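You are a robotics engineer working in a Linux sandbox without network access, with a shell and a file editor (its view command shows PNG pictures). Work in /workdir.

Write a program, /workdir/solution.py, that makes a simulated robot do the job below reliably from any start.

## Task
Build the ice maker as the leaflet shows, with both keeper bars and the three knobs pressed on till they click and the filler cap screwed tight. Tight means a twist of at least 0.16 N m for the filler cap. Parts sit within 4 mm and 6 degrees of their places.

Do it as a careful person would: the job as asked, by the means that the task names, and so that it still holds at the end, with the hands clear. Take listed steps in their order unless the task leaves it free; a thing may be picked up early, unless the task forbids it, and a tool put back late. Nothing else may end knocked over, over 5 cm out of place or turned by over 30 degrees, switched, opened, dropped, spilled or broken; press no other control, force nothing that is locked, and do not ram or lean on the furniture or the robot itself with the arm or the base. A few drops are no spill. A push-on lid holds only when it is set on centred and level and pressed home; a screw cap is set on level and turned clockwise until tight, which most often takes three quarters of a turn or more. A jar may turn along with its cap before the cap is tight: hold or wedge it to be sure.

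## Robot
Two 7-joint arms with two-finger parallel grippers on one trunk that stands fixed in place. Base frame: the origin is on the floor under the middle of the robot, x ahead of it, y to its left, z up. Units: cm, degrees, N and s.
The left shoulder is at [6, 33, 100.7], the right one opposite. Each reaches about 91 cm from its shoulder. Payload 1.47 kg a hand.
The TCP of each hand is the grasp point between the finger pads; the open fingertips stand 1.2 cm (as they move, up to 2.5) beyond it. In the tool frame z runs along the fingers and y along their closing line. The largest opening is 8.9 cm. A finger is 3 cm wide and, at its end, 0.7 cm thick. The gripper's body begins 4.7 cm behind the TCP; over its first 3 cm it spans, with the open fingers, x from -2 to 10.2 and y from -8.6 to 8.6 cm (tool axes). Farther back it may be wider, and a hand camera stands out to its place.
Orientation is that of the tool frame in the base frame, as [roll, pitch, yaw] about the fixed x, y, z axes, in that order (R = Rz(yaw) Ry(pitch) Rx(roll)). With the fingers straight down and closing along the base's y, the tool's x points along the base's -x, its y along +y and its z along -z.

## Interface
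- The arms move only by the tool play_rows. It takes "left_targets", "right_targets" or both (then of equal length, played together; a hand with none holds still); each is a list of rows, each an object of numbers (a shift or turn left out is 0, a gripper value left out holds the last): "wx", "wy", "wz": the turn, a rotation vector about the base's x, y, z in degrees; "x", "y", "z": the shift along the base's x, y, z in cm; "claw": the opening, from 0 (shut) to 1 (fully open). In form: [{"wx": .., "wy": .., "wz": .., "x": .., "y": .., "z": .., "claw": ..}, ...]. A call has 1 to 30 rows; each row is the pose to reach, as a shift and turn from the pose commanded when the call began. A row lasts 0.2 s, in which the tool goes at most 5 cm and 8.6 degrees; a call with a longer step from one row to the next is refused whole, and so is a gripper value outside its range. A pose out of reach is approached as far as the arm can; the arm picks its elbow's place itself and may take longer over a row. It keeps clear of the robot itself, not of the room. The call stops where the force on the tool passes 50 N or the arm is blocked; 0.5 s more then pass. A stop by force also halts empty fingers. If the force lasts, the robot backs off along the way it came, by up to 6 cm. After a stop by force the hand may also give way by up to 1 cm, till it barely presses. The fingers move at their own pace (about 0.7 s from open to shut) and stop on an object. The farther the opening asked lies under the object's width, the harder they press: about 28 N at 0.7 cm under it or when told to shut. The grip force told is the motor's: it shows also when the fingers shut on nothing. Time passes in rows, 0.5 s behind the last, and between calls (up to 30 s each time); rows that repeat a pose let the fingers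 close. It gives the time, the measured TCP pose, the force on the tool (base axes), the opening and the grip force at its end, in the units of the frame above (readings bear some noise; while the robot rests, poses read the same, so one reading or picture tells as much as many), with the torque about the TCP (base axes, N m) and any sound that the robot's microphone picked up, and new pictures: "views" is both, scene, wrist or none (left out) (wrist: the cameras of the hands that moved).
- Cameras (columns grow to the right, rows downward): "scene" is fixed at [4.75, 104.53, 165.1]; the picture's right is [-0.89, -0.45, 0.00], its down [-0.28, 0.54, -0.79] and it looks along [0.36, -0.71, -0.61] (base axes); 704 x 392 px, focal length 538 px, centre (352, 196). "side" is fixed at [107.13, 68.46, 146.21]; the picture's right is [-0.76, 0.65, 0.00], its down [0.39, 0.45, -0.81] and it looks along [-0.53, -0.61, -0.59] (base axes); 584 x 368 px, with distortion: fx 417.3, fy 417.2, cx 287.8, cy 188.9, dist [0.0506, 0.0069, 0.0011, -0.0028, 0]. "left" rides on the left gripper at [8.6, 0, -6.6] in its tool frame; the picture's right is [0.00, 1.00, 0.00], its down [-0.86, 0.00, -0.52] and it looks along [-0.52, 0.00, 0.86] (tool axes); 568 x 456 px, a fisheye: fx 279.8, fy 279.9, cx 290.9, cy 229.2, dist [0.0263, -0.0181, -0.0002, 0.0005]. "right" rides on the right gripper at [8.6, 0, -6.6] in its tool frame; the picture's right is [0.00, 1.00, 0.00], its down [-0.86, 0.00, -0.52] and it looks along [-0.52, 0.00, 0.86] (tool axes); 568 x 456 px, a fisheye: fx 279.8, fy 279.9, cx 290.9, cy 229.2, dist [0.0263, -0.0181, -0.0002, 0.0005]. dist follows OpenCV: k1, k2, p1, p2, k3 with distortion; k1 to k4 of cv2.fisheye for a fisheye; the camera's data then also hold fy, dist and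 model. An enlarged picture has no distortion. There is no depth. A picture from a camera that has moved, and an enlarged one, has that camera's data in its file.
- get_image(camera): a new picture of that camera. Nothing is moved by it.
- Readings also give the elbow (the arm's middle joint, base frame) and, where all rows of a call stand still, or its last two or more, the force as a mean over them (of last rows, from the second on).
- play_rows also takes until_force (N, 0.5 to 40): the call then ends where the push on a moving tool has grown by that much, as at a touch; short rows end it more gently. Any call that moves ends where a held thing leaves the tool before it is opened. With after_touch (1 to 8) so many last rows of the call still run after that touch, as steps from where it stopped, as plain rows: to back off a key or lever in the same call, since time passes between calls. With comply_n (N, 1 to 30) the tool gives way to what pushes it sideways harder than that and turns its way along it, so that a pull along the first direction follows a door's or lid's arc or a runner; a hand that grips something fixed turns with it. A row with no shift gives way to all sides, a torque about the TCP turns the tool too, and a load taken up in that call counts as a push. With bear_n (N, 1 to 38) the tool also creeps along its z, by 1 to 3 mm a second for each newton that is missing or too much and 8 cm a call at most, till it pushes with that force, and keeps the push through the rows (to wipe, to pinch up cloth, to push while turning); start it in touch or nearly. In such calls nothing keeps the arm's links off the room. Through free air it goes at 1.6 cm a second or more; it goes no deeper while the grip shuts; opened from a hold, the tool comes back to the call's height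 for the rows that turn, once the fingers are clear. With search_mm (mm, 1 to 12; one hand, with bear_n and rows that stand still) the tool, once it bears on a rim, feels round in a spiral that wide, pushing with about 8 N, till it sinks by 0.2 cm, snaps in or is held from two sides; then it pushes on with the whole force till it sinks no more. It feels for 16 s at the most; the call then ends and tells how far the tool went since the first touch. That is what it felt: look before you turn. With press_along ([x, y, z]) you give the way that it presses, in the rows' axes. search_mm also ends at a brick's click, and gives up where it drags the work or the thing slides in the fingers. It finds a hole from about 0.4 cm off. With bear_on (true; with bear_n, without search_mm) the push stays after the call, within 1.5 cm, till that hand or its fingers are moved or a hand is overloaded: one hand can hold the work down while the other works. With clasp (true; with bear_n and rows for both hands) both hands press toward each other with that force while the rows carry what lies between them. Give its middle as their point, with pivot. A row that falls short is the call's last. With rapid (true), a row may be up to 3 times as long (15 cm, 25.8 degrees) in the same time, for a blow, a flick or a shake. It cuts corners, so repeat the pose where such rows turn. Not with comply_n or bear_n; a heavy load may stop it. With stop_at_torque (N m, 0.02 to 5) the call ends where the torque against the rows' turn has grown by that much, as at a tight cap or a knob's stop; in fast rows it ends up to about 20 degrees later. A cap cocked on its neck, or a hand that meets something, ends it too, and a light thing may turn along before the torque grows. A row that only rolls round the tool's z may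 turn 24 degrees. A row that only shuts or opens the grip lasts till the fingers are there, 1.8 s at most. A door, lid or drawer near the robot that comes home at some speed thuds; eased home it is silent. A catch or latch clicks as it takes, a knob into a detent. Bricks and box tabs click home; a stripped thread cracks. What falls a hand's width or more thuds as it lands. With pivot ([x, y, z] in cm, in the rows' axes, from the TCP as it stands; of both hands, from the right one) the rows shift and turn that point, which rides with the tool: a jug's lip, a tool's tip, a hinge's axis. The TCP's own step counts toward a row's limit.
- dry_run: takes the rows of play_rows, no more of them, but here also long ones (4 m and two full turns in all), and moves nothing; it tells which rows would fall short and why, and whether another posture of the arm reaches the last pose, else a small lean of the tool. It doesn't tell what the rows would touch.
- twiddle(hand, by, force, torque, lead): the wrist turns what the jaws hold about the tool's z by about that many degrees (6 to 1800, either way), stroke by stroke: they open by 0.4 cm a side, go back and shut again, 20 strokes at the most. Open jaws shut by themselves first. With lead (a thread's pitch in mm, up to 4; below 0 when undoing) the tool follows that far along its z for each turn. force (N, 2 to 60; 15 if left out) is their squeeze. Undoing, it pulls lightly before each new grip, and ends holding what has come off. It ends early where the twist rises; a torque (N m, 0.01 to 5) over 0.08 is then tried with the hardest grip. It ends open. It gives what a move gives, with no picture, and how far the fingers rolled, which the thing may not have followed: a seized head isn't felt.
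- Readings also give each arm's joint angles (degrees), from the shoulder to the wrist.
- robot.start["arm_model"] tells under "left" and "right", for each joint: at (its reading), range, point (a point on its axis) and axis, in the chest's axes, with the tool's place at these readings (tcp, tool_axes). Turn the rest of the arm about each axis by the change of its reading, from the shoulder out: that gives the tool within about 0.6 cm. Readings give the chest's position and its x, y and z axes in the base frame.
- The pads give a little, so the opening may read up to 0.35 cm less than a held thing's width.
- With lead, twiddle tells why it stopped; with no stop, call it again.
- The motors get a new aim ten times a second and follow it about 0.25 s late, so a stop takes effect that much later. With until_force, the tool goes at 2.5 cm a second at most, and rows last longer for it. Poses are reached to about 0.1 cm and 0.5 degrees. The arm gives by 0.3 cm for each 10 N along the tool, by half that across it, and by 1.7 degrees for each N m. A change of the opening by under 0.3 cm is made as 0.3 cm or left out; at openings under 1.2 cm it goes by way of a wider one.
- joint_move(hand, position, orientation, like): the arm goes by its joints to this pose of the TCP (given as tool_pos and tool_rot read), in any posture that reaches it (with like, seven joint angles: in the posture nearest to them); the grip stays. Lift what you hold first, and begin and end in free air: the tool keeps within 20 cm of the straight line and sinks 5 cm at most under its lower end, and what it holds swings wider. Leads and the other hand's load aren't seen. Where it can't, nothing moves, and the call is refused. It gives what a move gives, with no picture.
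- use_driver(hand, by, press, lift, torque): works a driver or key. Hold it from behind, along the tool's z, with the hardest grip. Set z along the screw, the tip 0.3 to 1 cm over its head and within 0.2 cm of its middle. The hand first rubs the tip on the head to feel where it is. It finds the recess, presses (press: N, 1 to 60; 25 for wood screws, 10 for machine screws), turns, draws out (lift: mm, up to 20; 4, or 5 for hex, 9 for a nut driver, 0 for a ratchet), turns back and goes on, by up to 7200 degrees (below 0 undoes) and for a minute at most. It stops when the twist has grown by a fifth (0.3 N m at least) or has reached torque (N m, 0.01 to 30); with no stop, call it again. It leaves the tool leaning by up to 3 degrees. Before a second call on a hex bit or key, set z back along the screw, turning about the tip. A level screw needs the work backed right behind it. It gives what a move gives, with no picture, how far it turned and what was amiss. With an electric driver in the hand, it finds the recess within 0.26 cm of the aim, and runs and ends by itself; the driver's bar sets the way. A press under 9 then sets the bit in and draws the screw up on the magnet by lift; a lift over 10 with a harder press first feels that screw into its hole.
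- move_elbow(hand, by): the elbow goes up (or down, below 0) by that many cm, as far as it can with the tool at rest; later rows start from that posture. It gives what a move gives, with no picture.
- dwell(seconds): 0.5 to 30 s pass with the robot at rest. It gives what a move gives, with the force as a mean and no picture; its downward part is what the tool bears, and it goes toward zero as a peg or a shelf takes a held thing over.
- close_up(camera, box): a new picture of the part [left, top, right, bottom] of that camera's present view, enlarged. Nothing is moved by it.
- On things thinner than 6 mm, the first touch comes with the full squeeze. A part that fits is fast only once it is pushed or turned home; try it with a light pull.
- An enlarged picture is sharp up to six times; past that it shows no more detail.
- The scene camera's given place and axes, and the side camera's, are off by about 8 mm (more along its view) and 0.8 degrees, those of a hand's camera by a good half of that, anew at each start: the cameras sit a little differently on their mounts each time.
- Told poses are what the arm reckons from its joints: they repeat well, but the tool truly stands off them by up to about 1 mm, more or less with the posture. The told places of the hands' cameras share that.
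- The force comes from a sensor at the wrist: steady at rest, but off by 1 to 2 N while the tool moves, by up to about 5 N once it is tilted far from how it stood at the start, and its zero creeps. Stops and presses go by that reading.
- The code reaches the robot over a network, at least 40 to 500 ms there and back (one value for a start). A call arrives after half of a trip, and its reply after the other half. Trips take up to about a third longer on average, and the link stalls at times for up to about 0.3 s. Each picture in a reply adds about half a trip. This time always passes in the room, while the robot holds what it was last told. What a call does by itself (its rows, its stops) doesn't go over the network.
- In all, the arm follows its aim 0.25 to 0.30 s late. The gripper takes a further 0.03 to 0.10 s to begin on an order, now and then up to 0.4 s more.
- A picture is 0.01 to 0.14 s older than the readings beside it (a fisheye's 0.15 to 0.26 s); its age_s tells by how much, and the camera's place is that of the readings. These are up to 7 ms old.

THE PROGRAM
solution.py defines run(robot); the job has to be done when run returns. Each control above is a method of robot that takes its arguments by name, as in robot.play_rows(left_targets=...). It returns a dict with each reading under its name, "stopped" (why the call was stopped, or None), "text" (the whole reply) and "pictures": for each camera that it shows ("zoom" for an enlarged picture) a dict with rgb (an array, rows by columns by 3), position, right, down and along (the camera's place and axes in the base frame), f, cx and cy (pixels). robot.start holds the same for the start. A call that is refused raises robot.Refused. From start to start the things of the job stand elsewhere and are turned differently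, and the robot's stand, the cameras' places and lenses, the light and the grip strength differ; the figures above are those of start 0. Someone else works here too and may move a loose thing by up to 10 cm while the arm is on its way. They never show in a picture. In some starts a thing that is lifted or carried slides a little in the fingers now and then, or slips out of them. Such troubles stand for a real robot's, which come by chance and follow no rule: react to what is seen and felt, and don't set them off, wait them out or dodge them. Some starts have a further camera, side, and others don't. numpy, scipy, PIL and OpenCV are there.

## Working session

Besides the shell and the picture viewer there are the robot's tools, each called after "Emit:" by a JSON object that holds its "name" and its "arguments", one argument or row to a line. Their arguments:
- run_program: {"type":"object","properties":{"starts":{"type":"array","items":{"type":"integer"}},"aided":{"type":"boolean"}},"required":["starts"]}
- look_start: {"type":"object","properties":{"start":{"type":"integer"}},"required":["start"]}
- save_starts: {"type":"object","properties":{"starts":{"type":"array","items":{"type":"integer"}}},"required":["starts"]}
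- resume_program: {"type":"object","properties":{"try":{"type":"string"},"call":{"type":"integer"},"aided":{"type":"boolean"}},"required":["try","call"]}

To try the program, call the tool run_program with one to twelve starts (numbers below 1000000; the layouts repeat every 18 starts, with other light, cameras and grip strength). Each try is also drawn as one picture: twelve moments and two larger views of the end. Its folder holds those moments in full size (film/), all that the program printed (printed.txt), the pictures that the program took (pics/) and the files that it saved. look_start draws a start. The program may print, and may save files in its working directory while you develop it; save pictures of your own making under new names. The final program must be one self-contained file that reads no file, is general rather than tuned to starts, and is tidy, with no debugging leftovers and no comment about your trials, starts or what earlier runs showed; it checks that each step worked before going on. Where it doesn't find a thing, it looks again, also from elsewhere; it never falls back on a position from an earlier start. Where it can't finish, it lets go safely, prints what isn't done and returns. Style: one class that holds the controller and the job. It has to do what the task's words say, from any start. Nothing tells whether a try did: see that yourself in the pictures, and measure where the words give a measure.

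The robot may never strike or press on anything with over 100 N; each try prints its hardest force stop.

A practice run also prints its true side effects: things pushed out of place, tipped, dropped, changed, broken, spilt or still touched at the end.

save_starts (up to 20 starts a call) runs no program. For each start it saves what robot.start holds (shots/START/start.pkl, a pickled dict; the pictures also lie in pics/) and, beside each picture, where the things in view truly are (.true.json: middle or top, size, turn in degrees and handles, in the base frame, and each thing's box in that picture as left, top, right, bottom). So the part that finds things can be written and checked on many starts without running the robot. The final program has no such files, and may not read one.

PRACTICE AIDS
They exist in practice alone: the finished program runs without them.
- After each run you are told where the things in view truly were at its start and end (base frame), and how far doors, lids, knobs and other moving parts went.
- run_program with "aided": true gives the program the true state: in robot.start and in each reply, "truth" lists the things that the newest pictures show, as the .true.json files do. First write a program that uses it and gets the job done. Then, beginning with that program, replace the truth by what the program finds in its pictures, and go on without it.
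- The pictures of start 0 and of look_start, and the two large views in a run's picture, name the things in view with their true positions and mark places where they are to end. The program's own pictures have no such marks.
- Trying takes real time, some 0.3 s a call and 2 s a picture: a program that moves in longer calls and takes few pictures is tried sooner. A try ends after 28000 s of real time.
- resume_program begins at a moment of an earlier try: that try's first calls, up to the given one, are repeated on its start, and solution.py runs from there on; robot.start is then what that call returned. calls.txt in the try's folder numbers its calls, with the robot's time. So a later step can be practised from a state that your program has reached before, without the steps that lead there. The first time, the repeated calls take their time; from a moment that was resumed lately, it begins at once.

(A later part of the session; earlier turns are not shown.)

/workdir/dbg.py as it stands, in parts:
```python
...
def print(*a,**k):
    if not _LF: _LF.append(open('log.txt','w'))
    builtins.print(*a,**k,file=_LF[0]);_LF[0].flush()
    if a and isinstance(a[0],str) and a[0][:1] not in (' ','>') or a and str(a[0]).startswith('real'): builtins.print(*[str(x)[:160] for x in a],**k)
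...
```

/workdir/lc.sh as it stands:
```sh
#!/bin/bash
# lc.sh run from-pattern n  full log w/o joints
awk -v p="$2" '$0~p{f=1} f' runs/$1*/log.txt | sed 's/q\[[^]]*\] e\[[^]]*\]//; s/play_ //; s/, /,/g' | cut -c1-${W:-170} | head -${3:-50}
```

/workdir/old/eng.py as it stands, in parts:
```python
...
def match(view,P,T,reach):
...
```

Emit:
{"name": "run_program", "arguments": {
  "starts": [11,9,4,15],
  "aided": true
}}

```text
start 11: the program ran to its end; ended at 828 s after 494 calls; force stops 0; side effects: none; picture: runs/018_start11/film.png
truly, at the start (base frame, cm): ice maker frame middle [71.3, 6.6, 80.0], turned 96.0 degrees; ice drawer middle [53.2, 25.2, 77.0], turned -91.0 degrees; ice tray middle [71.3, -14.1, 76.5], turned -88.0 degrees; ice tray middle [71.6, -22.9, 76.5], turned -88.0 degrees; ice tray middle [71.9, -31.7, 76.5], turned -88.0 degrees; ice maker cover middle [73.9, 35.0, 76.8], turned -90.0 degrees; water strainer middle [50.1, -28.6, 76.3], turned -88.0 degrees; keeper bar middle [60.0, -23.3, 75.4], turned -88.0 degrees; keeper bar middle [55.9, -23.4, 75.4], turned -88.0 degrees; twist knob middle [49.3, -11.8, 76.2], turned -88.0 degrees; twist knob middle [49.5, -17.4, 76.2], turned -88.0 degrees; twist knob middle [49.6, -23.0, 76.2], turned -88.0 degrees; filler cap middle [50.3, -35.0, 76.3], turned -88.0 degrees; ice maker parts board middle [63.4, -23.2, 74.5], turned -88.0 degrees
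truly, at the end (base frame, cm): ice maker frame middle [58.9, 9.6, 80.0], turned 2.0 degrees; ice drawer middle [58.8, 8.6, 76.7], turned 2.0 degrees; ice tray middle [65.5, 8.7, 82.3], turned 2.0 degrees; ice tray middle [58.9, 8.5, 82.3], turned 2.0 degrees; ice tray middle [52.3, 8.3, 82.3], turned 2.0 degrees; ice maker cover middle [58.9, 9.6, 86.2], turned -178.0 degrees; water strainer middle [50.1, -28.6, 76.3], turned -88.0 degrees; keeper bar middle [58.7, 15.9, 83.8], turned -178.0 degrees; keeper bar middle [59.1, 3.3, 83.8], turned -178.0 degrees; twist knob middle [65.7, 1.1, 82.4], turned 2.0 degrees; twist knob middle [59.2, 0.9, 82.4], turned 2.0 degrees; twist knob middle [52.6, 0.7, 82.4], turned 2.0 degrees; filler cap middle [50.3, -35.0, 76.3], turned -88.0 degrees; ice maker parts board middle [63.4, -23.2, 74.5], turned -88.0 degrees; ice maker top board middle [65.0, 35.0, 74.4], turned -90.0 degrees; lemon curd jar middle [51.5, 73.5, 76.1], turned -90.0 degrees
strainer: it is not to be seen
strainer: it is not to be seen
strainer: it is not to be seen
strainer: it is not to be seen
strainer: it is not to be seen
strainer: it is not to be seen
Stopped: strainer failed 6 times
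Not done: strainer, filler cap
real 1291 s, cpu 87 s, pictures 95, calls 494

start 9: the program ran to its end; ended at 834 s after 475 calls; force stops 0; side effects: none; picture: runs/018_start9/film.png
truly, at the start (base frame, cm): ice maker frame middle [68.5, 12.6, 80.0], turned -48.0 degrees; ice drawer middle [56.5, 43.0, 77.0], turned 80.0 degrees; ice tray middle [72.2, -8.8, 76.5], turned -90.0 degrees; ice tray middle [72.3, -17.6, 76.5], turned -90.0 degrees; ice tray middle [72.3, -26.4, 76.5], turned -90.0 degrees; ice maker cover middle [76.1, 40.8, 76.8], turned -93.0 degrees; water strainer middle [50.7, -22.8, 76.3], turned -90.0 degrees; keeper bar middle [60.7, -17.7, 75.4], turned -90.0 degrees; keeper bar middle [56.5, -17.7, 75.4], turned -90.0 degrees; twist knob middle [50.2, -6.0, 76.2], turned -90.0 degrees; twist knob middle [50.3, -11.6, 76.2], turned -90.0 degrees; twist knob middle [50.3, -17.2, 76.2], turned -90.0 degrees; filler cap middle [50.7, -29.2, 76.3], turned -90.0 degrees; ice maker parts board middle [64.1, -17.7, 74.5], turned -90.0 degrees
truly, at the end (base frame, cm): ice maker frame middle [59.7, 18.4, 80.0], turned 6.0 degrees; ice drawer middle [59.8, 17.5, 76.7], turned 6.0 degrees; ice tray middle [66.3, 18.1, 82.3], turned 6.0 degrees; ice tray middle [59.8, 17.4, 82.3], turned 6.0 degrees; ice tray middle [53.3, 16.6, 82.3], turned 6.0 degrees; ice maker cover middle [59.7, 18.4, 86.2], turned -174.0 degrees; water strainer middle [50.7, -22.8, 76.3], turned -90.0 degrees; keeper bar middle [59.0, 24.7, 83.8], turned -173.0 degrees; keeper bar middle [60.4, 12.1, 83.8], turned -173.0 degrees; twist knob middle [67.2, 10.6, 82.4], turned 6.0 degrees; twist knob middle [60.7, 9.8, 82.4], turned 6.0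 degrees; twist knob middle [54.1, 9.1, 82.4], turned 6.0 degrees; filler cap middle [50.7, -29.2, 76.3], turned -90.0 degrees; ice maker parts board middle [64.1, -17.7, 74.5], turned -90.0 degrees; ice maker top board middle [67.2, 41.3, 74.4], turned -93.0 degrees
strainer: it is not to be seen
strainer: it is not to be seen
strainer: it is not to be seen
strainer: it is not to be seen
strainer: it is not to be seen
strainer: it is not to be seen
Stopped: strainer failed 6 times
Not done: strainer, filler cap
real 1291 s, cpu 84 s, pictures 91, calls 475

start 4: the program ran to its end; ended at 34 s after 12 calls; force stops 0; side effects: none; picture: runs/018_start4/film.png
truly, at the start (base frame, cm): ice maker frame middle [64.6, 16.3, 80.0], turned -4.0 degrees; ice drawer middle [51.4, 43.9, 77.0], turned -100.0 degrees; ice tray middle [68.1, -9.2, 76.5], turned -90.0 degrees; ice tray middle [68.1, -18.0, 76.5], turned -90.0 degrees; ice tray middle [68.2, -26.8, 76.5], turned -90.0 degrees; ice maker cover middle [69.1, 40.8, 76.8], turned -100.0 degrees; water strainer middle [46.5, -23.0, 76.3], turned -90.0 degrees; keeper bar middle [56.6, -18.0, 75.4], turned -90.0 degrees; keeper bar middle [52.8, -8.6, 75.4], turned -94.0 degrees; twist knob middle [46.2, -6.2, 76.2], turned -90.0 degrees; twist knob middle [46.2, -11.8, 76.2], turned -90.0 degrees; twist knob middle [46.2, -17.4, 76.2], turned -90.0 degrees; filler cap middle [46.5, -29.4, 76.3], turned -90.0 degrees; ice maker parts board middle [60.0, -18.0, 74.5], turned -90.0 degrees
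truly, at the end (base frame, cm): ice maker frame middle [64.6, 16.3, 80.0], turned -4.0 degrees; ice drawer middle [51.4, 43.9, 77.0], turned -100.0 degrees; ice tray middle [68.1, -9.2, 76.5], turned -90.0 degrees; ice tray middle [68.1, -18.0, 76.5], turned -90.0 degrees; ice tray middle [68.2, -26.8, 76.5], turned -90.0 degrees; ice maker cover middle [69.1, 40.8, 76.8], turned -100.0 degrees; water strainer middle [46.5, -23.0, 76.3], turned -90.0 degrees; keeper bar middle [56.6, -18.0, 75.4], turned -90.0 degrees; keeper bar middle [52.8, -8.6, 75.4], turned -94.0 degrees; twist knob middle [46.2, -6.2, 76.2], turned -90.0 degrees; twist knob middle [46.2, -11.8, 76.2], turned -90.0 degrees; twist knob middle [46.2, -17.4, 76.2], turned -90.0 degrees; filler cap middle [46.5, -29.4, 76.3], turned -90.0 degrees; ice maker top board middle [60.3, 42.3, 74.4], turned -100.0 degrees; ice maker parts board middle [60.0, -18.0, 74.5], turned -90.0 degrees
Stopped: no room for the frame
Not done: drawer, tray, keeper bar, knob, cover, strainer, filler cap
real 60 s, cpu 11 s, pictures 3, calls 12

start 15: the program ran to its end; ended at 869 s after 411 calls; force stops 0; side effects: none; picture: runs/018_start15/film.png
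truly, at the start (base frame, cm): ice maker frame middle [56.2, 13.3, 80.0], turned 90.0 degrees; ice drawer middle [37.2, 46.1, 77.0], turned 82.0 degrees; ice tray middle [58.0, -8.7, 76.5], turned -87.0 degrees; ice tray middle [58.5, -17.5, 76.5], turned -87.0 degrees; ice tray middle [58.9, -26.3, 76.5], turned -87.0 degrees; ice maker cover middle [61.9, 39.1, 76.7], turned 83.0 degrees; water strainer middle [37.1, -23.7, 76.3], turned -87.0 degrees; keeper bar middle [47.0, -18.1, 75.4], turned -87.0 degrees; keeper bar middle [41.6, -11.4, 75.4], turned 92.0 degrees; twist knob middle [35.9, -6.9, 76.2], turned -87.0 degrees; twist knob middle [36.2, -12.5, 76.2], turned -87.0 degrees; twist knob middle [36.5, -18.1, 76.2], turned -87.0 degrees; filler cap middle [37.5, -30.1, 76.3], turned -87.0 degrees; ice maker parts board middle [50.3, -18.0, 74.5], turned -87.0 degrees
truly, at the end (base frame, cm): ice maker frame middle [44.5, 16.7, 80.0], turned 4.0 degrees; ice drawer middle [44.4, 15.8, 76.7], turned 4.0 degrees; ice tray middle [51.1, 16.0, 82.3], turned 4.0 degrees; ice tray middle [44.5, 15.6, 82.3], turned 4.0 degrees; ice tray middle [38.0, 15.1, 82.3], turned 4.0 degrees; ice maker cover middle [44.6, 16.7, 86.2], turned 4.0 degrees; water strainer middle [44.6, 16.7, 88.2], turned -83.0 degrees; keeper bar middle [44.9, 10.4, 83.8], turned -176.0 degrees; keeper bar middle [44.1, 22.9, 83.8], turned 4.0 degrees; twist knob middle [51.6, 8.5, 82.4], turned 4.0 degrees; twist knob middle [45.0, 8.0, 82.4], turned 4.0 degrees; twist knob middle [38.5, 7.6, 82.4], turned 4.0 degrees; filler cap middle [44.6, 16.7, 88.8], turned -170.0 degrees; ice maker top board middle [50.0, 42.6, 74.4], turned -95.0 degrees; ice maker parts board middle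 [50.3, -18.0, 74.5], turned -87.0 degrees
keeper bar: stopped in row 8 (right hand): the arm was blocked (forearm on something outside); the commanded pose is now the measured one
knob: the bore missed the shaft
The ice maker is built.
real 1374 s, cpu 52 s, pictures 55, calls 411
```

```bash
cd /workdir && W=190 ./lc.sh 018_start15 "bring filler" 60 | grep -v truth; grep -B3 -A1 "^keeper bar: stopped" runs/018_start15/log.txt | cut -c1-200
```

```text
> bring filler cap [0.0,0.0,13.2,0]
> examine filler cap [37.4,-30.1,74.8,0] [44.2,16.3,94.1,4]
   c361 joint r [34.46,-30.56,97.95] [-179.9,-0.2,10.0] F[-0.2,0.1,0.6] T[-0.03,-0.03,0.0] w2.96  t752  
   c362 r [34.48,-30.62,84.71] [180.0,0.2,10.1] F[-0.2,0.2,0.8] T[-0.03,-0.04,0.0] w7.57  t754  
    fit#53 filler cap at [37.4,-30.09,74.79] [0.0,-0.0,-90.0] moved [-0.04,-0.03,-0.01] [0.0,-0.0,-0.0] a0.97 n116 t1.00 kNone s1.20
   c364 r [37.46,-30.06,82.71] [180.0,0.2,10.1] F[-0.1,-0.2,1.2] T[0.02,-0.01,-0.01] w7.57  t756  
   c365 r [37.41,-30.09,77.71] [179.7,-0.4,9.6] F[-0.4,0.5,0.9] T[-0.08,-0.05,0.0] w7.57  t760 {'until_force': 5} 
   c366 r [37.41,-30.1,77.72] [179.7,-0.4,9.6] F[-0.5,0.3,0.9] T[-0.07,-0.06,0.0] w4.96  t762  
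   c367 r [44.51,8.86,97.0] [179.7,-0.4,95.7] F[-0.3,-0.2,0.9] T[0.01,-0.06,-0.01] w4.88  t769  
   c368 r [45.08,12.48,97.13] [179.8,-0.2,103.7] F[-0.4,0.2,0.6] T[-0.05,-0.06,0.0] w4.88  t770  
> aim [0.0,0.0,13.2,0]
   c369 r [45.07,12.48,97.11] [179.8,-0.2,103.7] F[-0.3,0.2,0.7] T[-0.05,-0.05,0.0] w4.88  t772 {'until_force': 6} 
    fit#54 filler cap at [45.11,12.41,94.15] [-0.0,-0.0,4.1] moved [0.06,-0.05,-0.02] [0.2,-0.1,0.0] a0.91 n86 t0.95 kNone s1.08
    fit#54 filler cap at [45.12,12.41,94.15] [-0.1,-0.0,4.1] moved [0.06,-0.05,-0.03] [0.1,-0.1,0.0] a0.92 n86 t0.95 kNone s1.10
    fit#54 filler cap at [45.12,12.41,94.15] [-0.1,-0.0,4.1] moved [0.06,-0.05,-0.03] [0.1,-0.1,0.0] a0.92 n86 t0.95 kNone s1.10
  HELD [-0.09,0.02,2.96] [116.2,137.4,0.5]
    fit#54 asm at [44.3,16.39,73.99] [0.0,-0.0,3.8] moved [0.12,0.07,-0.0] [0.0,-0.0,-0.1] a0.95 n175 t1.00 kNone s1.20
   c371 r [44.28,16.38,92.29] [179.7,-0.3,103.3] F[-0.2,0.2,0.4] T[-0.04,-0.03,-0.01] w4.88  t774  
   c372 r [44.26,16.4,92.28] [179.7,-0.2,103.3] F[-0.2,0.2,0.4] T[-0.04,-0.04,-0.01] w4.88  t776  
   c373 r [44.28,16.55,92.27] [179.7,-0.2,103.3] F[-0.7,0.4,0.0] T[-0.07,-0.11,-0.01] w4.88  t777  
   c374 r [44.3,16.5,90.71] [-180.0,-0.5,103.7] F[-0.5,0.3,0.8] T[-0.04,-0.23,0.0] w4.88  t780 {'until_force': 4} ["stopped in row 10 (right hand): the force on the tool changed by as much a
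  LOWER rest 0.61 rel [0.03,0.06,13.76]
   c375 r [44.31,16.57,90.57] [180.0,-0.4,-12.2] F[0.0,1.2,9.0] T[-0.27,0.11,0.03] w4.88  t787 {'bear_n': 10,'stop_at_torque': 0.25} 
   c376 r [44.3,16.55,90.56] [180.0,-0.4,-12.3] F[-0.3,0.4,1.0] T[-0.08,-0.05,0.0] w6.53  t789  
   c377 r [44.23,16.51,89.95] [180.0,-0.3,103.8] F[-0.3,0.1,0.6] T[-0.04,-0.05,0.0] w6.53  t791  
   c378 r [44.32,16.53,90.63] [-179.8,-0.8,103.7] F[-0.4,0.3,0.3] T[-0.06,-0.06,0.0] w6.53  t792  
   c379 r [44.3,16.52,90.5] [-179.9,-0.3,103.7] F[-0.5,0.0,0.9] T[-0.01,-0.07,0.0] w6.53  t794  
   c380 r [44.3,16.52,90.55] [179.6,-0.4,103.7] F[-0.8,0.1,1.0] T[-0.02,-0.11,0.0] w6.53  t795  
   c381 r [44.32,16.54,90.55] [179.6,-0.4,103.7] F[-0.7,0.2,0.8] T[-0.04,-0.1,0.0] w4.96  t797  
   c382 r [44.35,16.6,90.42] [179.6,-0.6,-12.4] F[-2.1,-3.1,7.6] T[-0.18,0.03,0.04] w4.96  t804 {'bear_n': 10,'stop_at_torque': 0.25} 
   c383 r [44.34,16.59,90.42] [179.6,-0.5,-12.4] F[-0.3,0.3,0.4] T[-0.05,-0.06,0.0] w6.44  t806  
   c384 r [44.31,16.62,89.87] [-179.8,-0.3,103.8] F[-0.6,-0.1,0.4] T[0.01,-0.1,-0.01] w6.44  t808  
   c385 r [44.33,16.5,90.42] [179.9,-0.9,103.7] F[-0.3,0.1,0.6] T[-0.03,-0.05,0.0] w6.44  t809  
   c386 r [44.31,16.59,90.42] [179.7,-0.4,103.7] F[-0.6,0.1,0.5] T[-0.05,-0.09,0.0] w6.44  t811  
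   c387 r [44.38,16.66,90.42] [-179.8,-0.3,103.7] F[-0.2,0.1,0.6] T[-0.03,-0.03,0.0] w6.44  t812  
   c388 r [44.36,16.66,90.43] [-179.7,-0.3,103.7] F[-0.1,0.0,0.7] T[-0.03,-0.01,0.0] w5.00  t814  
   c389 r [44.45,16.62,90.3] [-179.8,-0.7,-12.5] F[-0.8,-3.4,9.0] T[-0.13,0.12,0.03] w5.00  t821 {'bear_n': 10,'stop_at_torque': 0.25} 
   c390 r [44.44,16.61,90.29] [-179.8,-0.6,-12.5] F[-0.3,0.0,0.5] T[0.01,-0.04,-0.01] w6.48  t823  
   c391 r [44.33,16.64,89.67] [180.0,-0.6,103.8] F[-0.6,0.1,0.4] T[-0.03,-0.09,0.0] w6.48  t825  
   c392 r [44.49,16.56,90.3] [-180.0,-0.6,103.6] F[-0.3,0.1,0.7] T[-0.03,-0.04,-0.01] w6.48  t827  
   c393 r [44.45,16.65,90.27] [-179.7,0.1,103.6] F[-0.9,0.1,0.2] T[-0.03,-0.13,-0.01] w6.48  t828  
   c394 r [44.45,16.62,90.32] [-180.0,-0.5,103.6] F[-0.7,0.1,0.4] T[-0.03,-0.11,-0.01] w6.48  t829  
   c395 r [44.44,16.62,90.32] [-179.9,-0.6,103.6] F[-0.8,0.0,0.6] T[0.0,-0.12,-0.01] w5.00  t832  
   c396 r [44.43,16.7,90.16] [-179.9,-0.7,-11.9] F[-0.8,-0.8,10.1] T[-0.24,0.08,0.03] w5.00  t838 {'bear_n': 10,'stop_at_torque': 0.25} 
   c397 r [44.42,16.69,90.15] [-180.0,-0.7,-11.9] F[-0.4,0.1,0.8] T[-0.03,-0.06,0.0] w6.48  t840  
   c398 r [44.38,16.63,89.49] [180.0,-0.7,103.4] F[-0.5,0.3,0.9] T[-0.07,-0.07,0.0] w6.48  t843  
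   c399 r [44.47,16.67,90.14] [179.8,-0.2,103.8] F[-0.6,0.1,0.4] T[-0.04,-0.08,-0.01] w6.48  t844  
   c400 r [44.38,16.73,90.23] [-180.0,-0.7,103.8] F[-0.6,0.2,0.8] T[-0.06,-0.08,0.0] w6.48  t846  
   c401 r [44.45,16.64,90.12] [-180.0,-0.7,103.8] F[-0.7,0.1,1.2] T[-0.03,-0.09,0.0] w6.48  t847  
   c402 r [44.45,16.65,90.14] [-180.0,-0.7,103.8] F[-0.7,0.1,1.3] T[-0.04,-0.09,0.0] w4.96  t849  
   c403 r [44.44,16.7,90.08] [-180.0,-0.7,35.8] F[-1.4,-1.1,1.0] T[-0.07,-0.08,-0.18] w4.96  t854 {'bear_n': 10,'stop_at_torque': 0.25} ['stopped in row 19 (right hand): the torque grew by t
   c404 r [44.44,16.7,90.08] [180.0,-0.7,36.3] F[-0.3,0.3,0.6] T[-0.06,-0.04,-0.01] w7.48  t856  
   c405 r [44.46,16.77,95.08] [180.0,-0.8,36.3] F[-0.5,0.3,0.6] T[-0.06,-0.08,-0.01] w7.48  t857  
   c406 r [44.43,16.75,97.98] [180.0,-0.8,36.3] F[-0.9,0.4,0.7] T[-0.07,-0.12,0.0] w7.48  t859  
   c407 joint r [44.94,13.57,98.03] [179.6,-0.3,103.3] F[-0.5,0.0,0.7] T[0.0,-0.07,0.0] w7.48  t862  
   c408 r [44.91,13.5,97.04] [179.9,-0.1,103.5] F[-0.1,0.3,0.8] T[-0.04,-0.01,-0.01] w7.48  t863  
> check_seat  filler cap [0.0,0.0,13.2,0]
   c170 play_ r [41.46, -11.4, 77.5] [-179.7, 0.0, 91.7] F[0.2, 0.1, 0.3] T[-0.02, 0.03, -0.01] w2.81 q[-28, 21, 57, 138, -32, 34, -36] e[-35, 127] t375 {'until_force': 5} 
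   c171 play_ r [41.48, -11.41, 77.52] [-179.8, 0.0, 91.7] F[0.1, -0.2, 0.5] T[0.01, 0.0, -0.01] w1.39 q[-28, 21, 57, 138, -32, 34, -36] e[-35, 127] t376  
   c172 play_ r [41.42, -11.28, 89.89] [179.5, 0.0, 91.8] F[-0.1, -0.4, 0.2] T[0.05, -0.01, 0.0] w1.39 q[-77, 15, 110, 134, -19, 52, -45] e[-37, 129] t379  ['the right forearm leant on something, up t
keeper bar: stopped in row 8 (right hand): the arm was blocked (forearm on something outside); the commanded pose is now the measured one
> recover 
```

View /workdir/runs/018_start15/film.png

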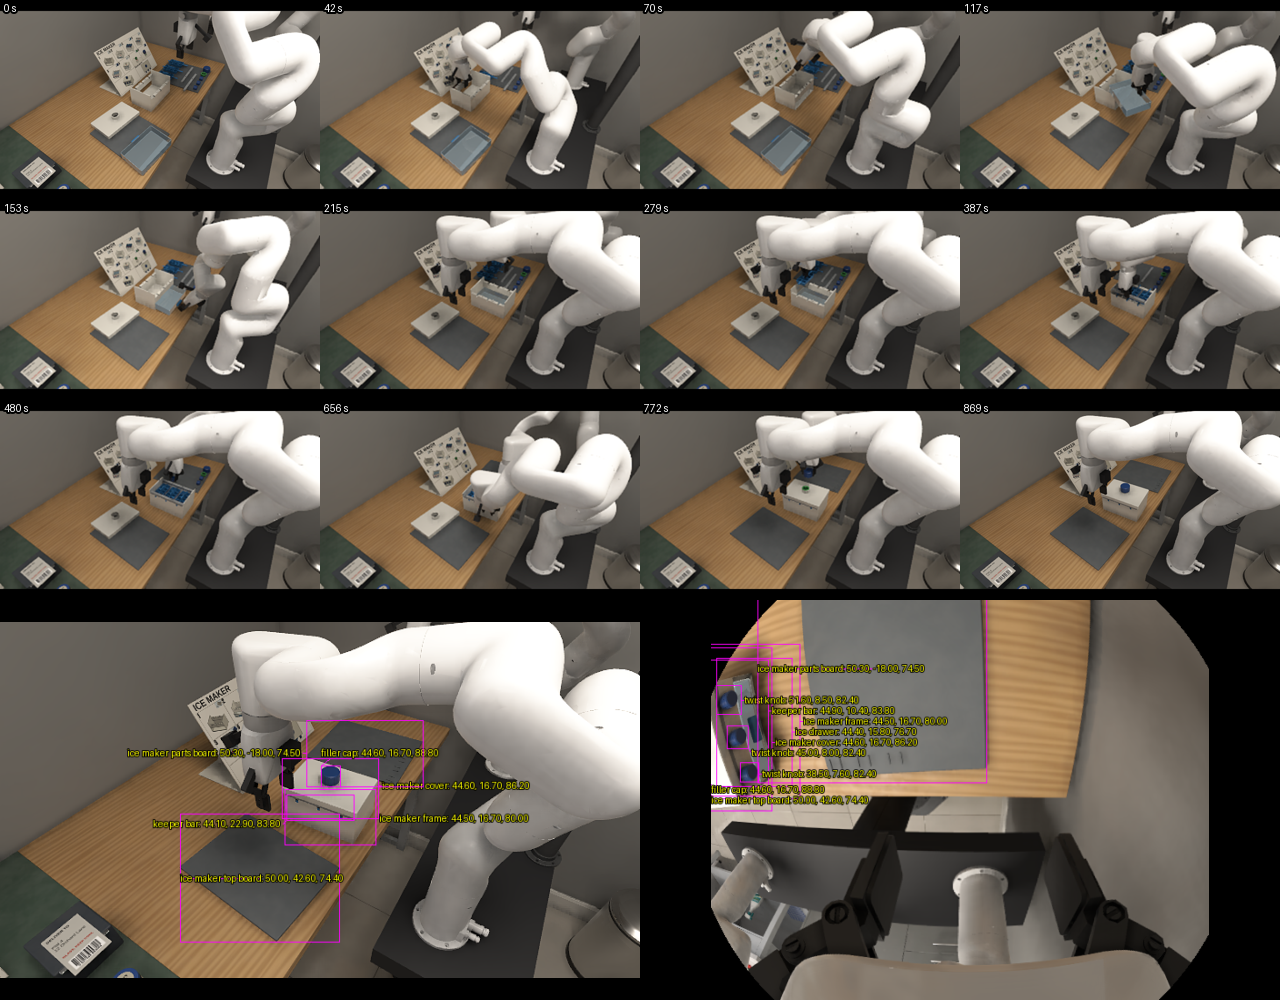

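```bash
cd /workdir && grep -h "leant" runs/01[5-8]*/log.txt runs/01[3-6]*/printed.txt | cut -c1-420 | head -5; for s in 9 11 15; do grep -E "lift_frame|CAL|bring knob|asm" runs/018_start$s/log.txt | awk '/lift_frame|CAL/{print} /bring knob/{k=1} k&&/asm/{print; k=0}' | cut -c1-110; done; cat runs/018_start4/log.txt | grep -v "^   c" | cut -c1-120; python - <<'EOF'
import cv2,numpy as np
m=cv2.imread('runs/018_start4/map.png');m=cv2.resize(m,None,fx=3,fy=3,interpolation=0)
f=[cv2.resize(cv2.imread('runs/018_start4/f00%d.jpg'%n),(600,600)) for n in (1,2)]
cv2.imwrite('v/a.png',np.hstack([m]+f))
EOF
```

```text
   c172 play_ r [41.42, -11.28, 89.89] [179.5, 0.0, 91.8] F[-0.1, -0.4, 0.2] T[0.05, -0.01, 0.0] w1.39 q[-77, 15, 110, 134, -19, 52, -45] e[-37, 129] t379  ['the right forearm leant on something, up to 14 N', 'stopped in row 8 (right hand): the arm was blocked (forearm on something outside); the commanded pose is now the measured one']
   c173 play_ r [42.09, 15.7, 90.73] [-179.5, -0.1, -0.5] F[-0.3, -0.2, 0.3] T[0.03, -0.03, 0.0] w1.39 q[-84, -44, 119, 85, 40, 72, 31] e[-10, 119] t383  ['the right forearm leant on something, up to 26 N']
> lift_frame_to [64.5, 9.0, 74.0, -90]
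  CAL left [0.107, 0.117, -0.313] [-0.264, 0.083, 0.451] frame [64.549, 9.009, 74.047] -89.84
> lift_frame_to [57.5, 11.0, 74.0, 0]
  CAL right [-0.002, 0.148, 0.481] [-0.088, 0.01, 0.16] frame [57.596, 11.003, 74.026] 0.48
    fit#34 asm at [57.91, 11.22, 73.95] [0.1, 0.0, 0.6] moved [0.15, 0.05, -0.07] [0.1, 0.0, 0.1] a0.96 n186 t
    fit#37 asm at [58.61, 13.61, 73.97] [0.1, 0.0, 3.0] moved [0.0, -0.03, -0.05] [0.1, 0.0, 0.0] a0.93 n217 t
    fit#40 asm at [59.22, 16.13, 74.0] [0.2, -0.0, 4.7] moved [0.05, -0.03, -0.03] [0.2, 0.0, -0.0] a0.89 n188
> lift_frame_to [58.5, 5.0, 74.0, -177]
> lift_frame_to [71.5, 8.0, 74.0, -90]
  CAL left [0.154, -0.194, -0.392] [-0.309, -0.117, -0.192] frame [71.592, 8.309, 74.03] -90.52
> lift_frame_to [57.5, 5.0, 74.0, 0]
  CAL right [-0.15, -0.025, 0.276] [-0.325, 0.06, 0.106] frame [57.482, 4.922, 74.037] 0.18
    fit#38 asm at [57.86, 5.01, 74.07] [-0.0, -0.0, 0.3] moved [0.19, -0.01, 0.03] [-0.0, -0.0, 0.2] a0.94 n18
    fit#41 asm at [57.71, 5.18, 74.03] [0.0, -0.0, -0.4] moved [-0.01, 0.01, -0.0] [0.0, -0.0, 0.0] a0.91 n214
    fit#44 asm at [58.4, 7.46, 74.06] [0.0, -0.0, 0.9] moved [-0.04, -0.01, 0.02] [0.0, -0.0, 0.2] a0.89 n185 
> lift_frame_to [55.0, 11.0, 74.0, -90]
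  CAL left [0.066, -0.165, 0.319] [-0.24, 0.221, -0.004] frame [55.039, 10.996, 74.016] -90.54
> lift_frame_to [42.0, 12.0, 74.0, 0]
  CAL right [-0.388, 0.519, -0.162] [0.42, -0.079, -0.331] frame [41.91, 12.005, 73.996] -0.49
    fit#35 asm at [42.4, 12.43, 73.98] [0.2, -0.0, -0.8] moved [0.27, 0.19, -0.02] [0.2, -0.0, -0.2] a0.85 n19
    fit#39 asm at [43.51, 13.7, 73.99] [0.1, -0.0, 2.9] moved [-0.08, 0.1, -0.0] [0.1, -0.0, 0.1] a0.86 n219 t
    fit#43 asm at [44.03, 15.02, 73.96] [0.1, -0.0, 3.6] moved [0.1, 0.08, -0.04] [0.1, -0.0, -0.1] a0.89 n190
    fit#44 asm at [44.08, 15.13, 73.97] [0.0, -0.0, 3.5] moved [0.05, 0.11, -0.03] [0.0, -0.0, -0.2] a0.82 n19
> survey
    truth#1 []
  spot#1 frame [([64.8, 16.1, 74.2], -4, 1.21)]
    truth#2 []
    truth#3 []
  faces_right True
  spot#1 drawer [([64.6, 15.7, 75.1], 176, 1.17)]
  spot#2 drawer [([65.8, -15.4, 74.8], 180, 0.88)]
  spot#3 drawer [([52.2, 43.7, 74.8], -100, 1.05)]
  spot#3 cover [([69.2, 40.6, 74.8], 80, 1.34)]
  edge 39.5 wood -0.22603652 frame [64.78, 16.09, 74.0] -4.022228071635601
Stopped: no room for the frame
Not done: drawer, tray, keeper bar, knob, cover, strainer, filler cap
real 60 s, cpu 11 s, pictures 3, calls 12
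```

View /workdir/v/a.png

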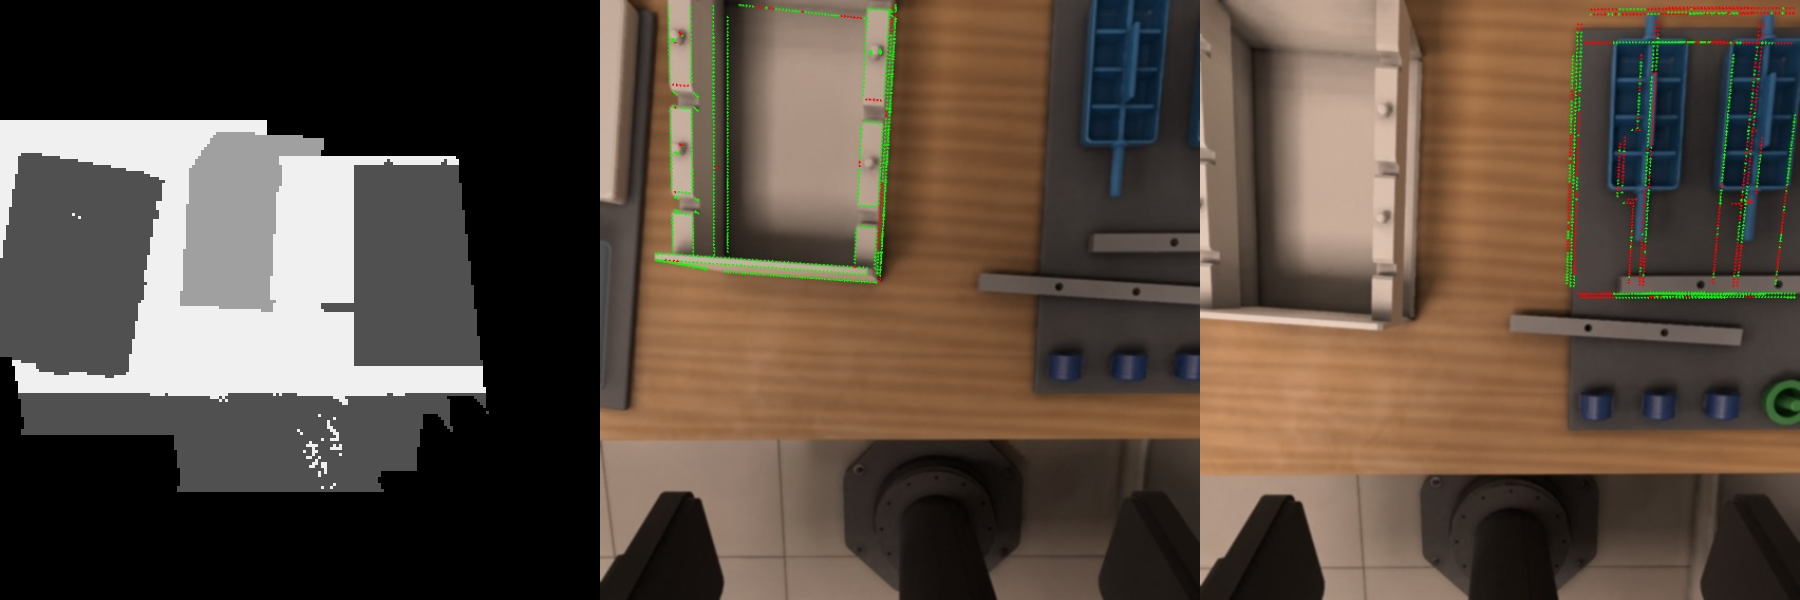

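```bash
cd /workdir && cat > elb.py <<'EOF'
import re,sys
for run in sys.argv[1:]:
    L=[l for l in open(f'runs/{run}/log.txt') if re.match(r'   c\d+ \S+ r ',l)]
    E=[int(re.search(r' e\[(-?\d+)',l).group(1)) for l in L]
    print(run,'min elbow y',min(E),'n<-30:',sum(e<-30 for e in E),'of',len(E))
EOF
python elb.py 017_start0 017_start7 017_start12 018_start9 018_start11 018_start15; grep -E "^   c(16[5-9]|17[0-4]) " runs/018_start15/log.txt | sed 's/F\[[^]]*\] T\[[^]]*\]//' | cut -c1-140;  grep -E "^   c[0-9]+ \S+ r " runs/018_start15/log.txt | grep -B2 -E " e\[-(3[0-9]|4)" | sed 's/F\[[^]]*\] T\[[^]]*\]//' | cut -c1-125 | head -40; grep -h -E "until_force': 32" -A1 runs/018_start11/log.txt | sed 's/q\[[^]]*\] e\[[^]]*\]//' | cut -c1-170
```

```text
017_start0 min elbow y -27 n<-30: 0 of 172
017_start7 min elbow y -29 n<-30: 0 of 168
017_start12 min elbow y -40 n<-30: 14 of 208
018_start9 min elbow y -25 n<-30: 0 of 285
018_start11 min elbow y -27 n<-30: 0 of 285
018_start15 min elbow y -37 n<-30: 19 of 251
   c165 play_ r [35.34, 9.13, 97.95] [179.8, 1.5, 89.6]  w2.48 q[101, 13, -50, 103, 9, 69, -41] e[-22, 128] t364  
   c166 joint r [41.63, -14.49, 97.99] [-179.9, -0.1, 91.6]  w2.48 q[-35, -25, 55, 127, 22, 68, -82] e[-23, 128] t368  
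   c167 play_ r [41.61, -14.46, 84.45] [-179.8, 0.0, 91.6]  w2.81 q[-49, -6, 77, 140, 9, 41, -71] e[-27, 129] t370  
   c169 play_ r [41.58, -11.38, 82.58] [-179.7, 0.0, 91.6]  w2.81 q[-42, 12, 72, 138, -18, 39, -46] e[-34, 129] t372  
   c170 play_ r [41.46, -11.4, 77.5] [-179.7, 0.0, 91.7]  w2.81 q[-28, 21, 57, 138, -32, 34, -36] e[-35, 127] t375 {'until_force': 5} 
   c171 play_ r [41.48, -11.41, 77.52] [-179.8, 0.0, 91.7]  w1.39 q[-28, 21, 57, 138, -32, 34, -36] e[-35, 127] t376  
   c172 play_ r [41.42, -11.28, 89.89] [179.5, 0.0, 91.8]  w1.39 q[-77, 15, 110, 134, -19, 52, -45] e[-37, 129] t379  ['the right forearm le
   c173 play_ r [42.09, 15.7, 90.73] [-179.5, -0.1, -0.5]  w1.39 q[-84, -44, 119, 85, 40, 72, 31] e[-10, 119] t383  ['the right forearm lean
   c174 play_ r [42.05, 15.74, 89.51] [179.8, 0.0, -0.5]  w1.39 q[-84, -45, 120, 85, 40, 72, 31] e[-9, 119] t385 {'until_force': 6} 
   c166 joint r [41.63, -14.49, 97.99] [-179.9, -0.1, 91.6]  w2.48 q[-35, -25, 55, 127, 22, 68, -82] e[-23, 128] t368  
   c167 play_ r [41.61, -14.46, 84.45] [-179.8, 0.0, 91.6]  w2.81 q[-49, -6, 77, 140, 9, 41, -71] e[-27, 129] t370  
   c169 play_ r [41.58, -11.38, 82.58] [-179.7, 0.0, 91.6]  w2.81 q[-42, 12, 72, 138, -18, 39, -46] e[-34, 129] t372  
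   c170 play_ r [41.46, -11.4, 77.5] [-179.7, 0.0, 91.7]  w2.81 q[-28, 21, 57, 138, -32, 34, -36] e[-35, 127] t375 {'until_fo
   c171 play_ r [41.48, -11.41, 77.52] [-179.8, 0.0, 91.7]  w1.39 q[-28, 21, 57, 138, -32, 34, -36] e[-35, 127] t376  
   c172 play_ r [41.42, -11.28, 89.89] [179.5, 0.0, 91.8]  w1.39 q[-77, 15, 110, 134, -19, 52, -45] e[-37, 129] t379  ['the r
--
   c215 play_ r [32.44, -7.05, 84.72] [179.8, -0.2, 2.7]  w4.23 q[-18, -16, 64, 146, 21, 43, 25] e[-26, 129] t463  
   c217 play_ r [35.44, -6.94, 82.72] [179.9, 0.2, 3.5]  w4.23 q[-32, -2, 74, 143, 3, 37, 35] e[-28, 130] t466  
   c218 play_ r [35.41, -6.98, 77.74] [179.9, 0.2, 3.1]  w4.23 q[-21, 15, 60, 143, -26, 31, 57] e[-32, 128] t469 {'until_forc
   c219 play_ r [35.4, -6.97, 77.75] [179.9, 0.2, 3.1]  w2.69 q[-21, 15, 60, 143, -26, 31, 57] e[-32, 128] t471  
   c220 play_ r [48.67, -0.55, 89.51] [180.0, 0.1, 89.1]  w2.69 q[-16, 31, 62, 106, -31, 62, -30] e[-33, 124] t476  
   c221 play_ r [48.6, -0.61, 83.89] [-180.0, 0.2, 89.5]  w2.69 q[-13, 36, 58, 109, -37, 56, -27] e[-33, 122] t480 {'until_fo
   c226 play_ r [48.85, 0.99, 83.93] [179.8, -0.6, 89.5]  w2.69 q[-10, 37, 57, 106, -38, 56, -26] e[-32, 122] t489  
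   c227 play_ r [48.87, 1.0, 83.8] [-179.9, -1.0, 89.0]  w2.69 q[-11, 38, 57, 107, -37, 55, -26] e[-32, 121] t490  
   c228 play_ r [48.76, 0.96, 83.87] [179.8, -0.5, 89.5]  w2.69 q[-11, 37, 57, 107, -38, 56, -26] e[-32, 122] t492  
   c229 play_ r [48.99, 3.44, 83.9] [179.4, -0.5, 88.9]  w2.69 q[-5, 39, 55, 102, -38, 57, -23] e[-30, 121] t495 {'until_forc
   c230 play_ r [48.91, 3.74, 83.9] [179.7, -0.9, 88.9]  w4.20 q[-5, 40, 55, 102, -38, 57, -23] e[-30, 121] t496  
   c231 play_ r [48.81, 1.09, 83.88] [179.7, -0.9, 88.9]  w4.20 q[-10, 37, 56, 107, -37, 55, -25] e[-32, 122] t498  
   c232 play_ r [48.8, 1.07, 83.86] [179.7, -0.9, 88.9]  w0.00 q[-10, 37, 56, 107, -37, 55, -25] e[-32, 122] t499  
   c233 play_ r [49.61, 2.91, 83.83] [179.7, 0.7, 88.0]  w0.00 q[-4, 39, 53, 101, -38, 59, -24] e[-30, 121] t504 {'until_forc
   c234 play_ r [48.86, 1.47, 83.89] [179.7, -0.7, 88.8]  w0.00 q[-9, 37, 55, 106, -37, 55, -25] e[-31, 122] t505  ['stopped 
   c235 play_ r [48.85, 1.11, 83.89] [179.8, -0.6, 88.8]  w0.00 q[-9, 37, 56, 107, -36, 55, -26] e[-32, 122] t506  
   c236 play_ r [48.74, 1.07, 83.89] [179.6, -1.3, 88.8]  w0.00 q[-10, 36, 56, 107, -36, 54, -26] e[-32, 122] t508  
   c237 play_ r [48.85, 1.12, 83.88] [179.4, -0.9, 89.3]  w0.00 q[-10, 36, 56, 107, -37, 55, -26] e[-32, 122] t509  
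   c239 play_ r [48.82, 1.11, 97.95] [179.5, -0.8, 89.3]  w0.00 q[-15, 27, 65, 96, -25, 72, -33] e[-32, 125] t512  
--
   c249 play_ r [32.64, -12.72, 84.74] [-179.9, 0.0, 2.9]  w4.17 q[-11, -22, 50, 153, 24, 44, 15] e[-27, 129] t533  
   c251 play_ r [35.77, -12.5, 82.77] [179.8, -0.2, 2.9]  w4.17 q[-20, -11, 56, 149, 14, 37, 20] e[-27, 130] t536  
   c252 play_ r [35.79, -12.59, 77.82] [-179.8, 0.1, 2.9]  w4.17 q[-24, 4, 57, 151, -7, 26, 36] e[-30, 129] t539 {'until_forc
   c253 play_ r [35.79, -12.59, 77.83] [-179.8, 0.0, 2.9]  w2.72 q[-24, 4, 57, 151, -7, 26, 36] e[-30, 129] t540  
   c254 play_ r [44.26, 0.95, 89.55] [-179.8, 0.0, 92.7]  w2.72 q[-11, 22, 58, 113, -22, 57, -35] e[-31, 126] t546  
   c255 play_ r [44.27, 0.94, 83.89] [-179.8, 0.0, 92.7]  w2.72 q[-7, 27, 52, 115, -28, 50, -31] e[-30, 125] t549 {'until_for
   c259 play_ r [44.09, 2.42, 83.91] [-180.0, -0.7, 93.2]  w2.72 q[-5, 28, 52, 114, -29, 50, -30] e[-30, 124] t555  
   c260 play_ r [44.08, 2.41, 83.91] [-180.0, -0.7, 93.2]  w2.72 q[-5, 28, 52, 114, -29, 50, -30] e[-30, 124] t557  
   c261 play_ r [44.01, 4.85, 83.99] [-179.6, -0.1, 92.6]  w2.72 q[0, 31, 50, 109, -30, 53, -27] e[-29, 123] t560 {'until_for
   c262 play_ r [43.94, 5.16, 83.96] [-179.8, -0.8, 92.6]  w4.23 q[0, 31, 50, 109, -30, 52, -27] e[-29, 123] t561  
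   c263 play_ r [44.02, 2.4, 83.9] [-179.8, -0.8, 92.6]  w4.23 q[-5, 28, 52, 114, -28, 50, -30] e[-30, 124] t563  
   c264 play_ r [44.01, 2.42, 83.9] [-179.7, -0.8, 92.7]  w0.00 q[-5, 28, 52, 114, -28, 50, -30] e[-30, 124] t564  
   c265 play_ r [44.62, 3.89, 83.98] [-179.7, 0.6, 91.6]  w0.00 q[0, 31, 49, 109, -29, 53, -27] e[-29, 124] t568 {'until_forc
   c196 play_ r [57.66, 11.32, 86.84] [-179.6, -0.1, 0.2] F[0.6, 0.1, 2.6] T[-0.04, 0.05, 0.01] w0.00  t343 {'until_force': 32} ['heard: snap', "stopped in row 16 (right 
   c197 play_ r [57.52, 11.13, 87.75] [179.6, 0.7, 0.2] F[0.3, 0.2, 0.3] T[-0.03, 0.04, 0.0] w0.00  t344  
--
   c226 play_ r [57.75, -1.25, 86.84] [-179.5, -0.6, 0.3] F[-0.4, -0.5, 1.8] T[-0.02, 0.05, 0.01] w0.00  t390 {'until_force': 32} ['heard: snap', "stopped in row 15 (righ
   c227 play_ r [57.72, -1.29, 88.03] [179.9, -1.4, 0.3] F[0.2, -0.2, 0.3] T[0.01, 0.04, 0.0] w0.00  t391  
--
   c251 play_ r [65.39, -3.45, 83.9] [179.7, 1.9, 89.1] F[1.3, -31.3, 4.2] T[-0.09, -0.01, 0.01] w0.00  t438 {'until_force': 32} ['heard: snap']
   c252 play_ r [64.14, -4.79, 83.83] [180.0, -0.3, 91.5] F[2.9, -13.8, 2.6] T[-0.28, -0.02, -0.09] w0.00  t440  
--
   c280 play_ r [58.53, -3.66, 84.0] [-179.9, 2.7, 87.6] F[0.1, -0.4, 0.3] T[0.02, 0.04, -0.01] w0.00  t490 {'until_force': 32} ['heard: snap', "stopped in row 24 (right 
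   c281 play_ r [57.59, -6.51, 83.88] [-179.9, 1.6, 89.2] F[0.1, 0.0, 0.6] T[-0.02, 0.03, 0.0] w0.00  t492  
--
   c307 play_ r [52.61, -1.75, 83.77] [180.0, 0.8, 89.1] F[0.0, -0.7, 0.2] T[0.04, 0.01, -0.01] w0.00  t539 {'until_force': 32} ['heard: snap', "stopped in row 20 (right 
   c308 play_ r [51.98, -3.88, 83.78] [179.7, -0.9, 90.6] F[-0.2, -0.1, 0.1] T[-0.01, -0.03, -0.01] w0.00  t540  
```

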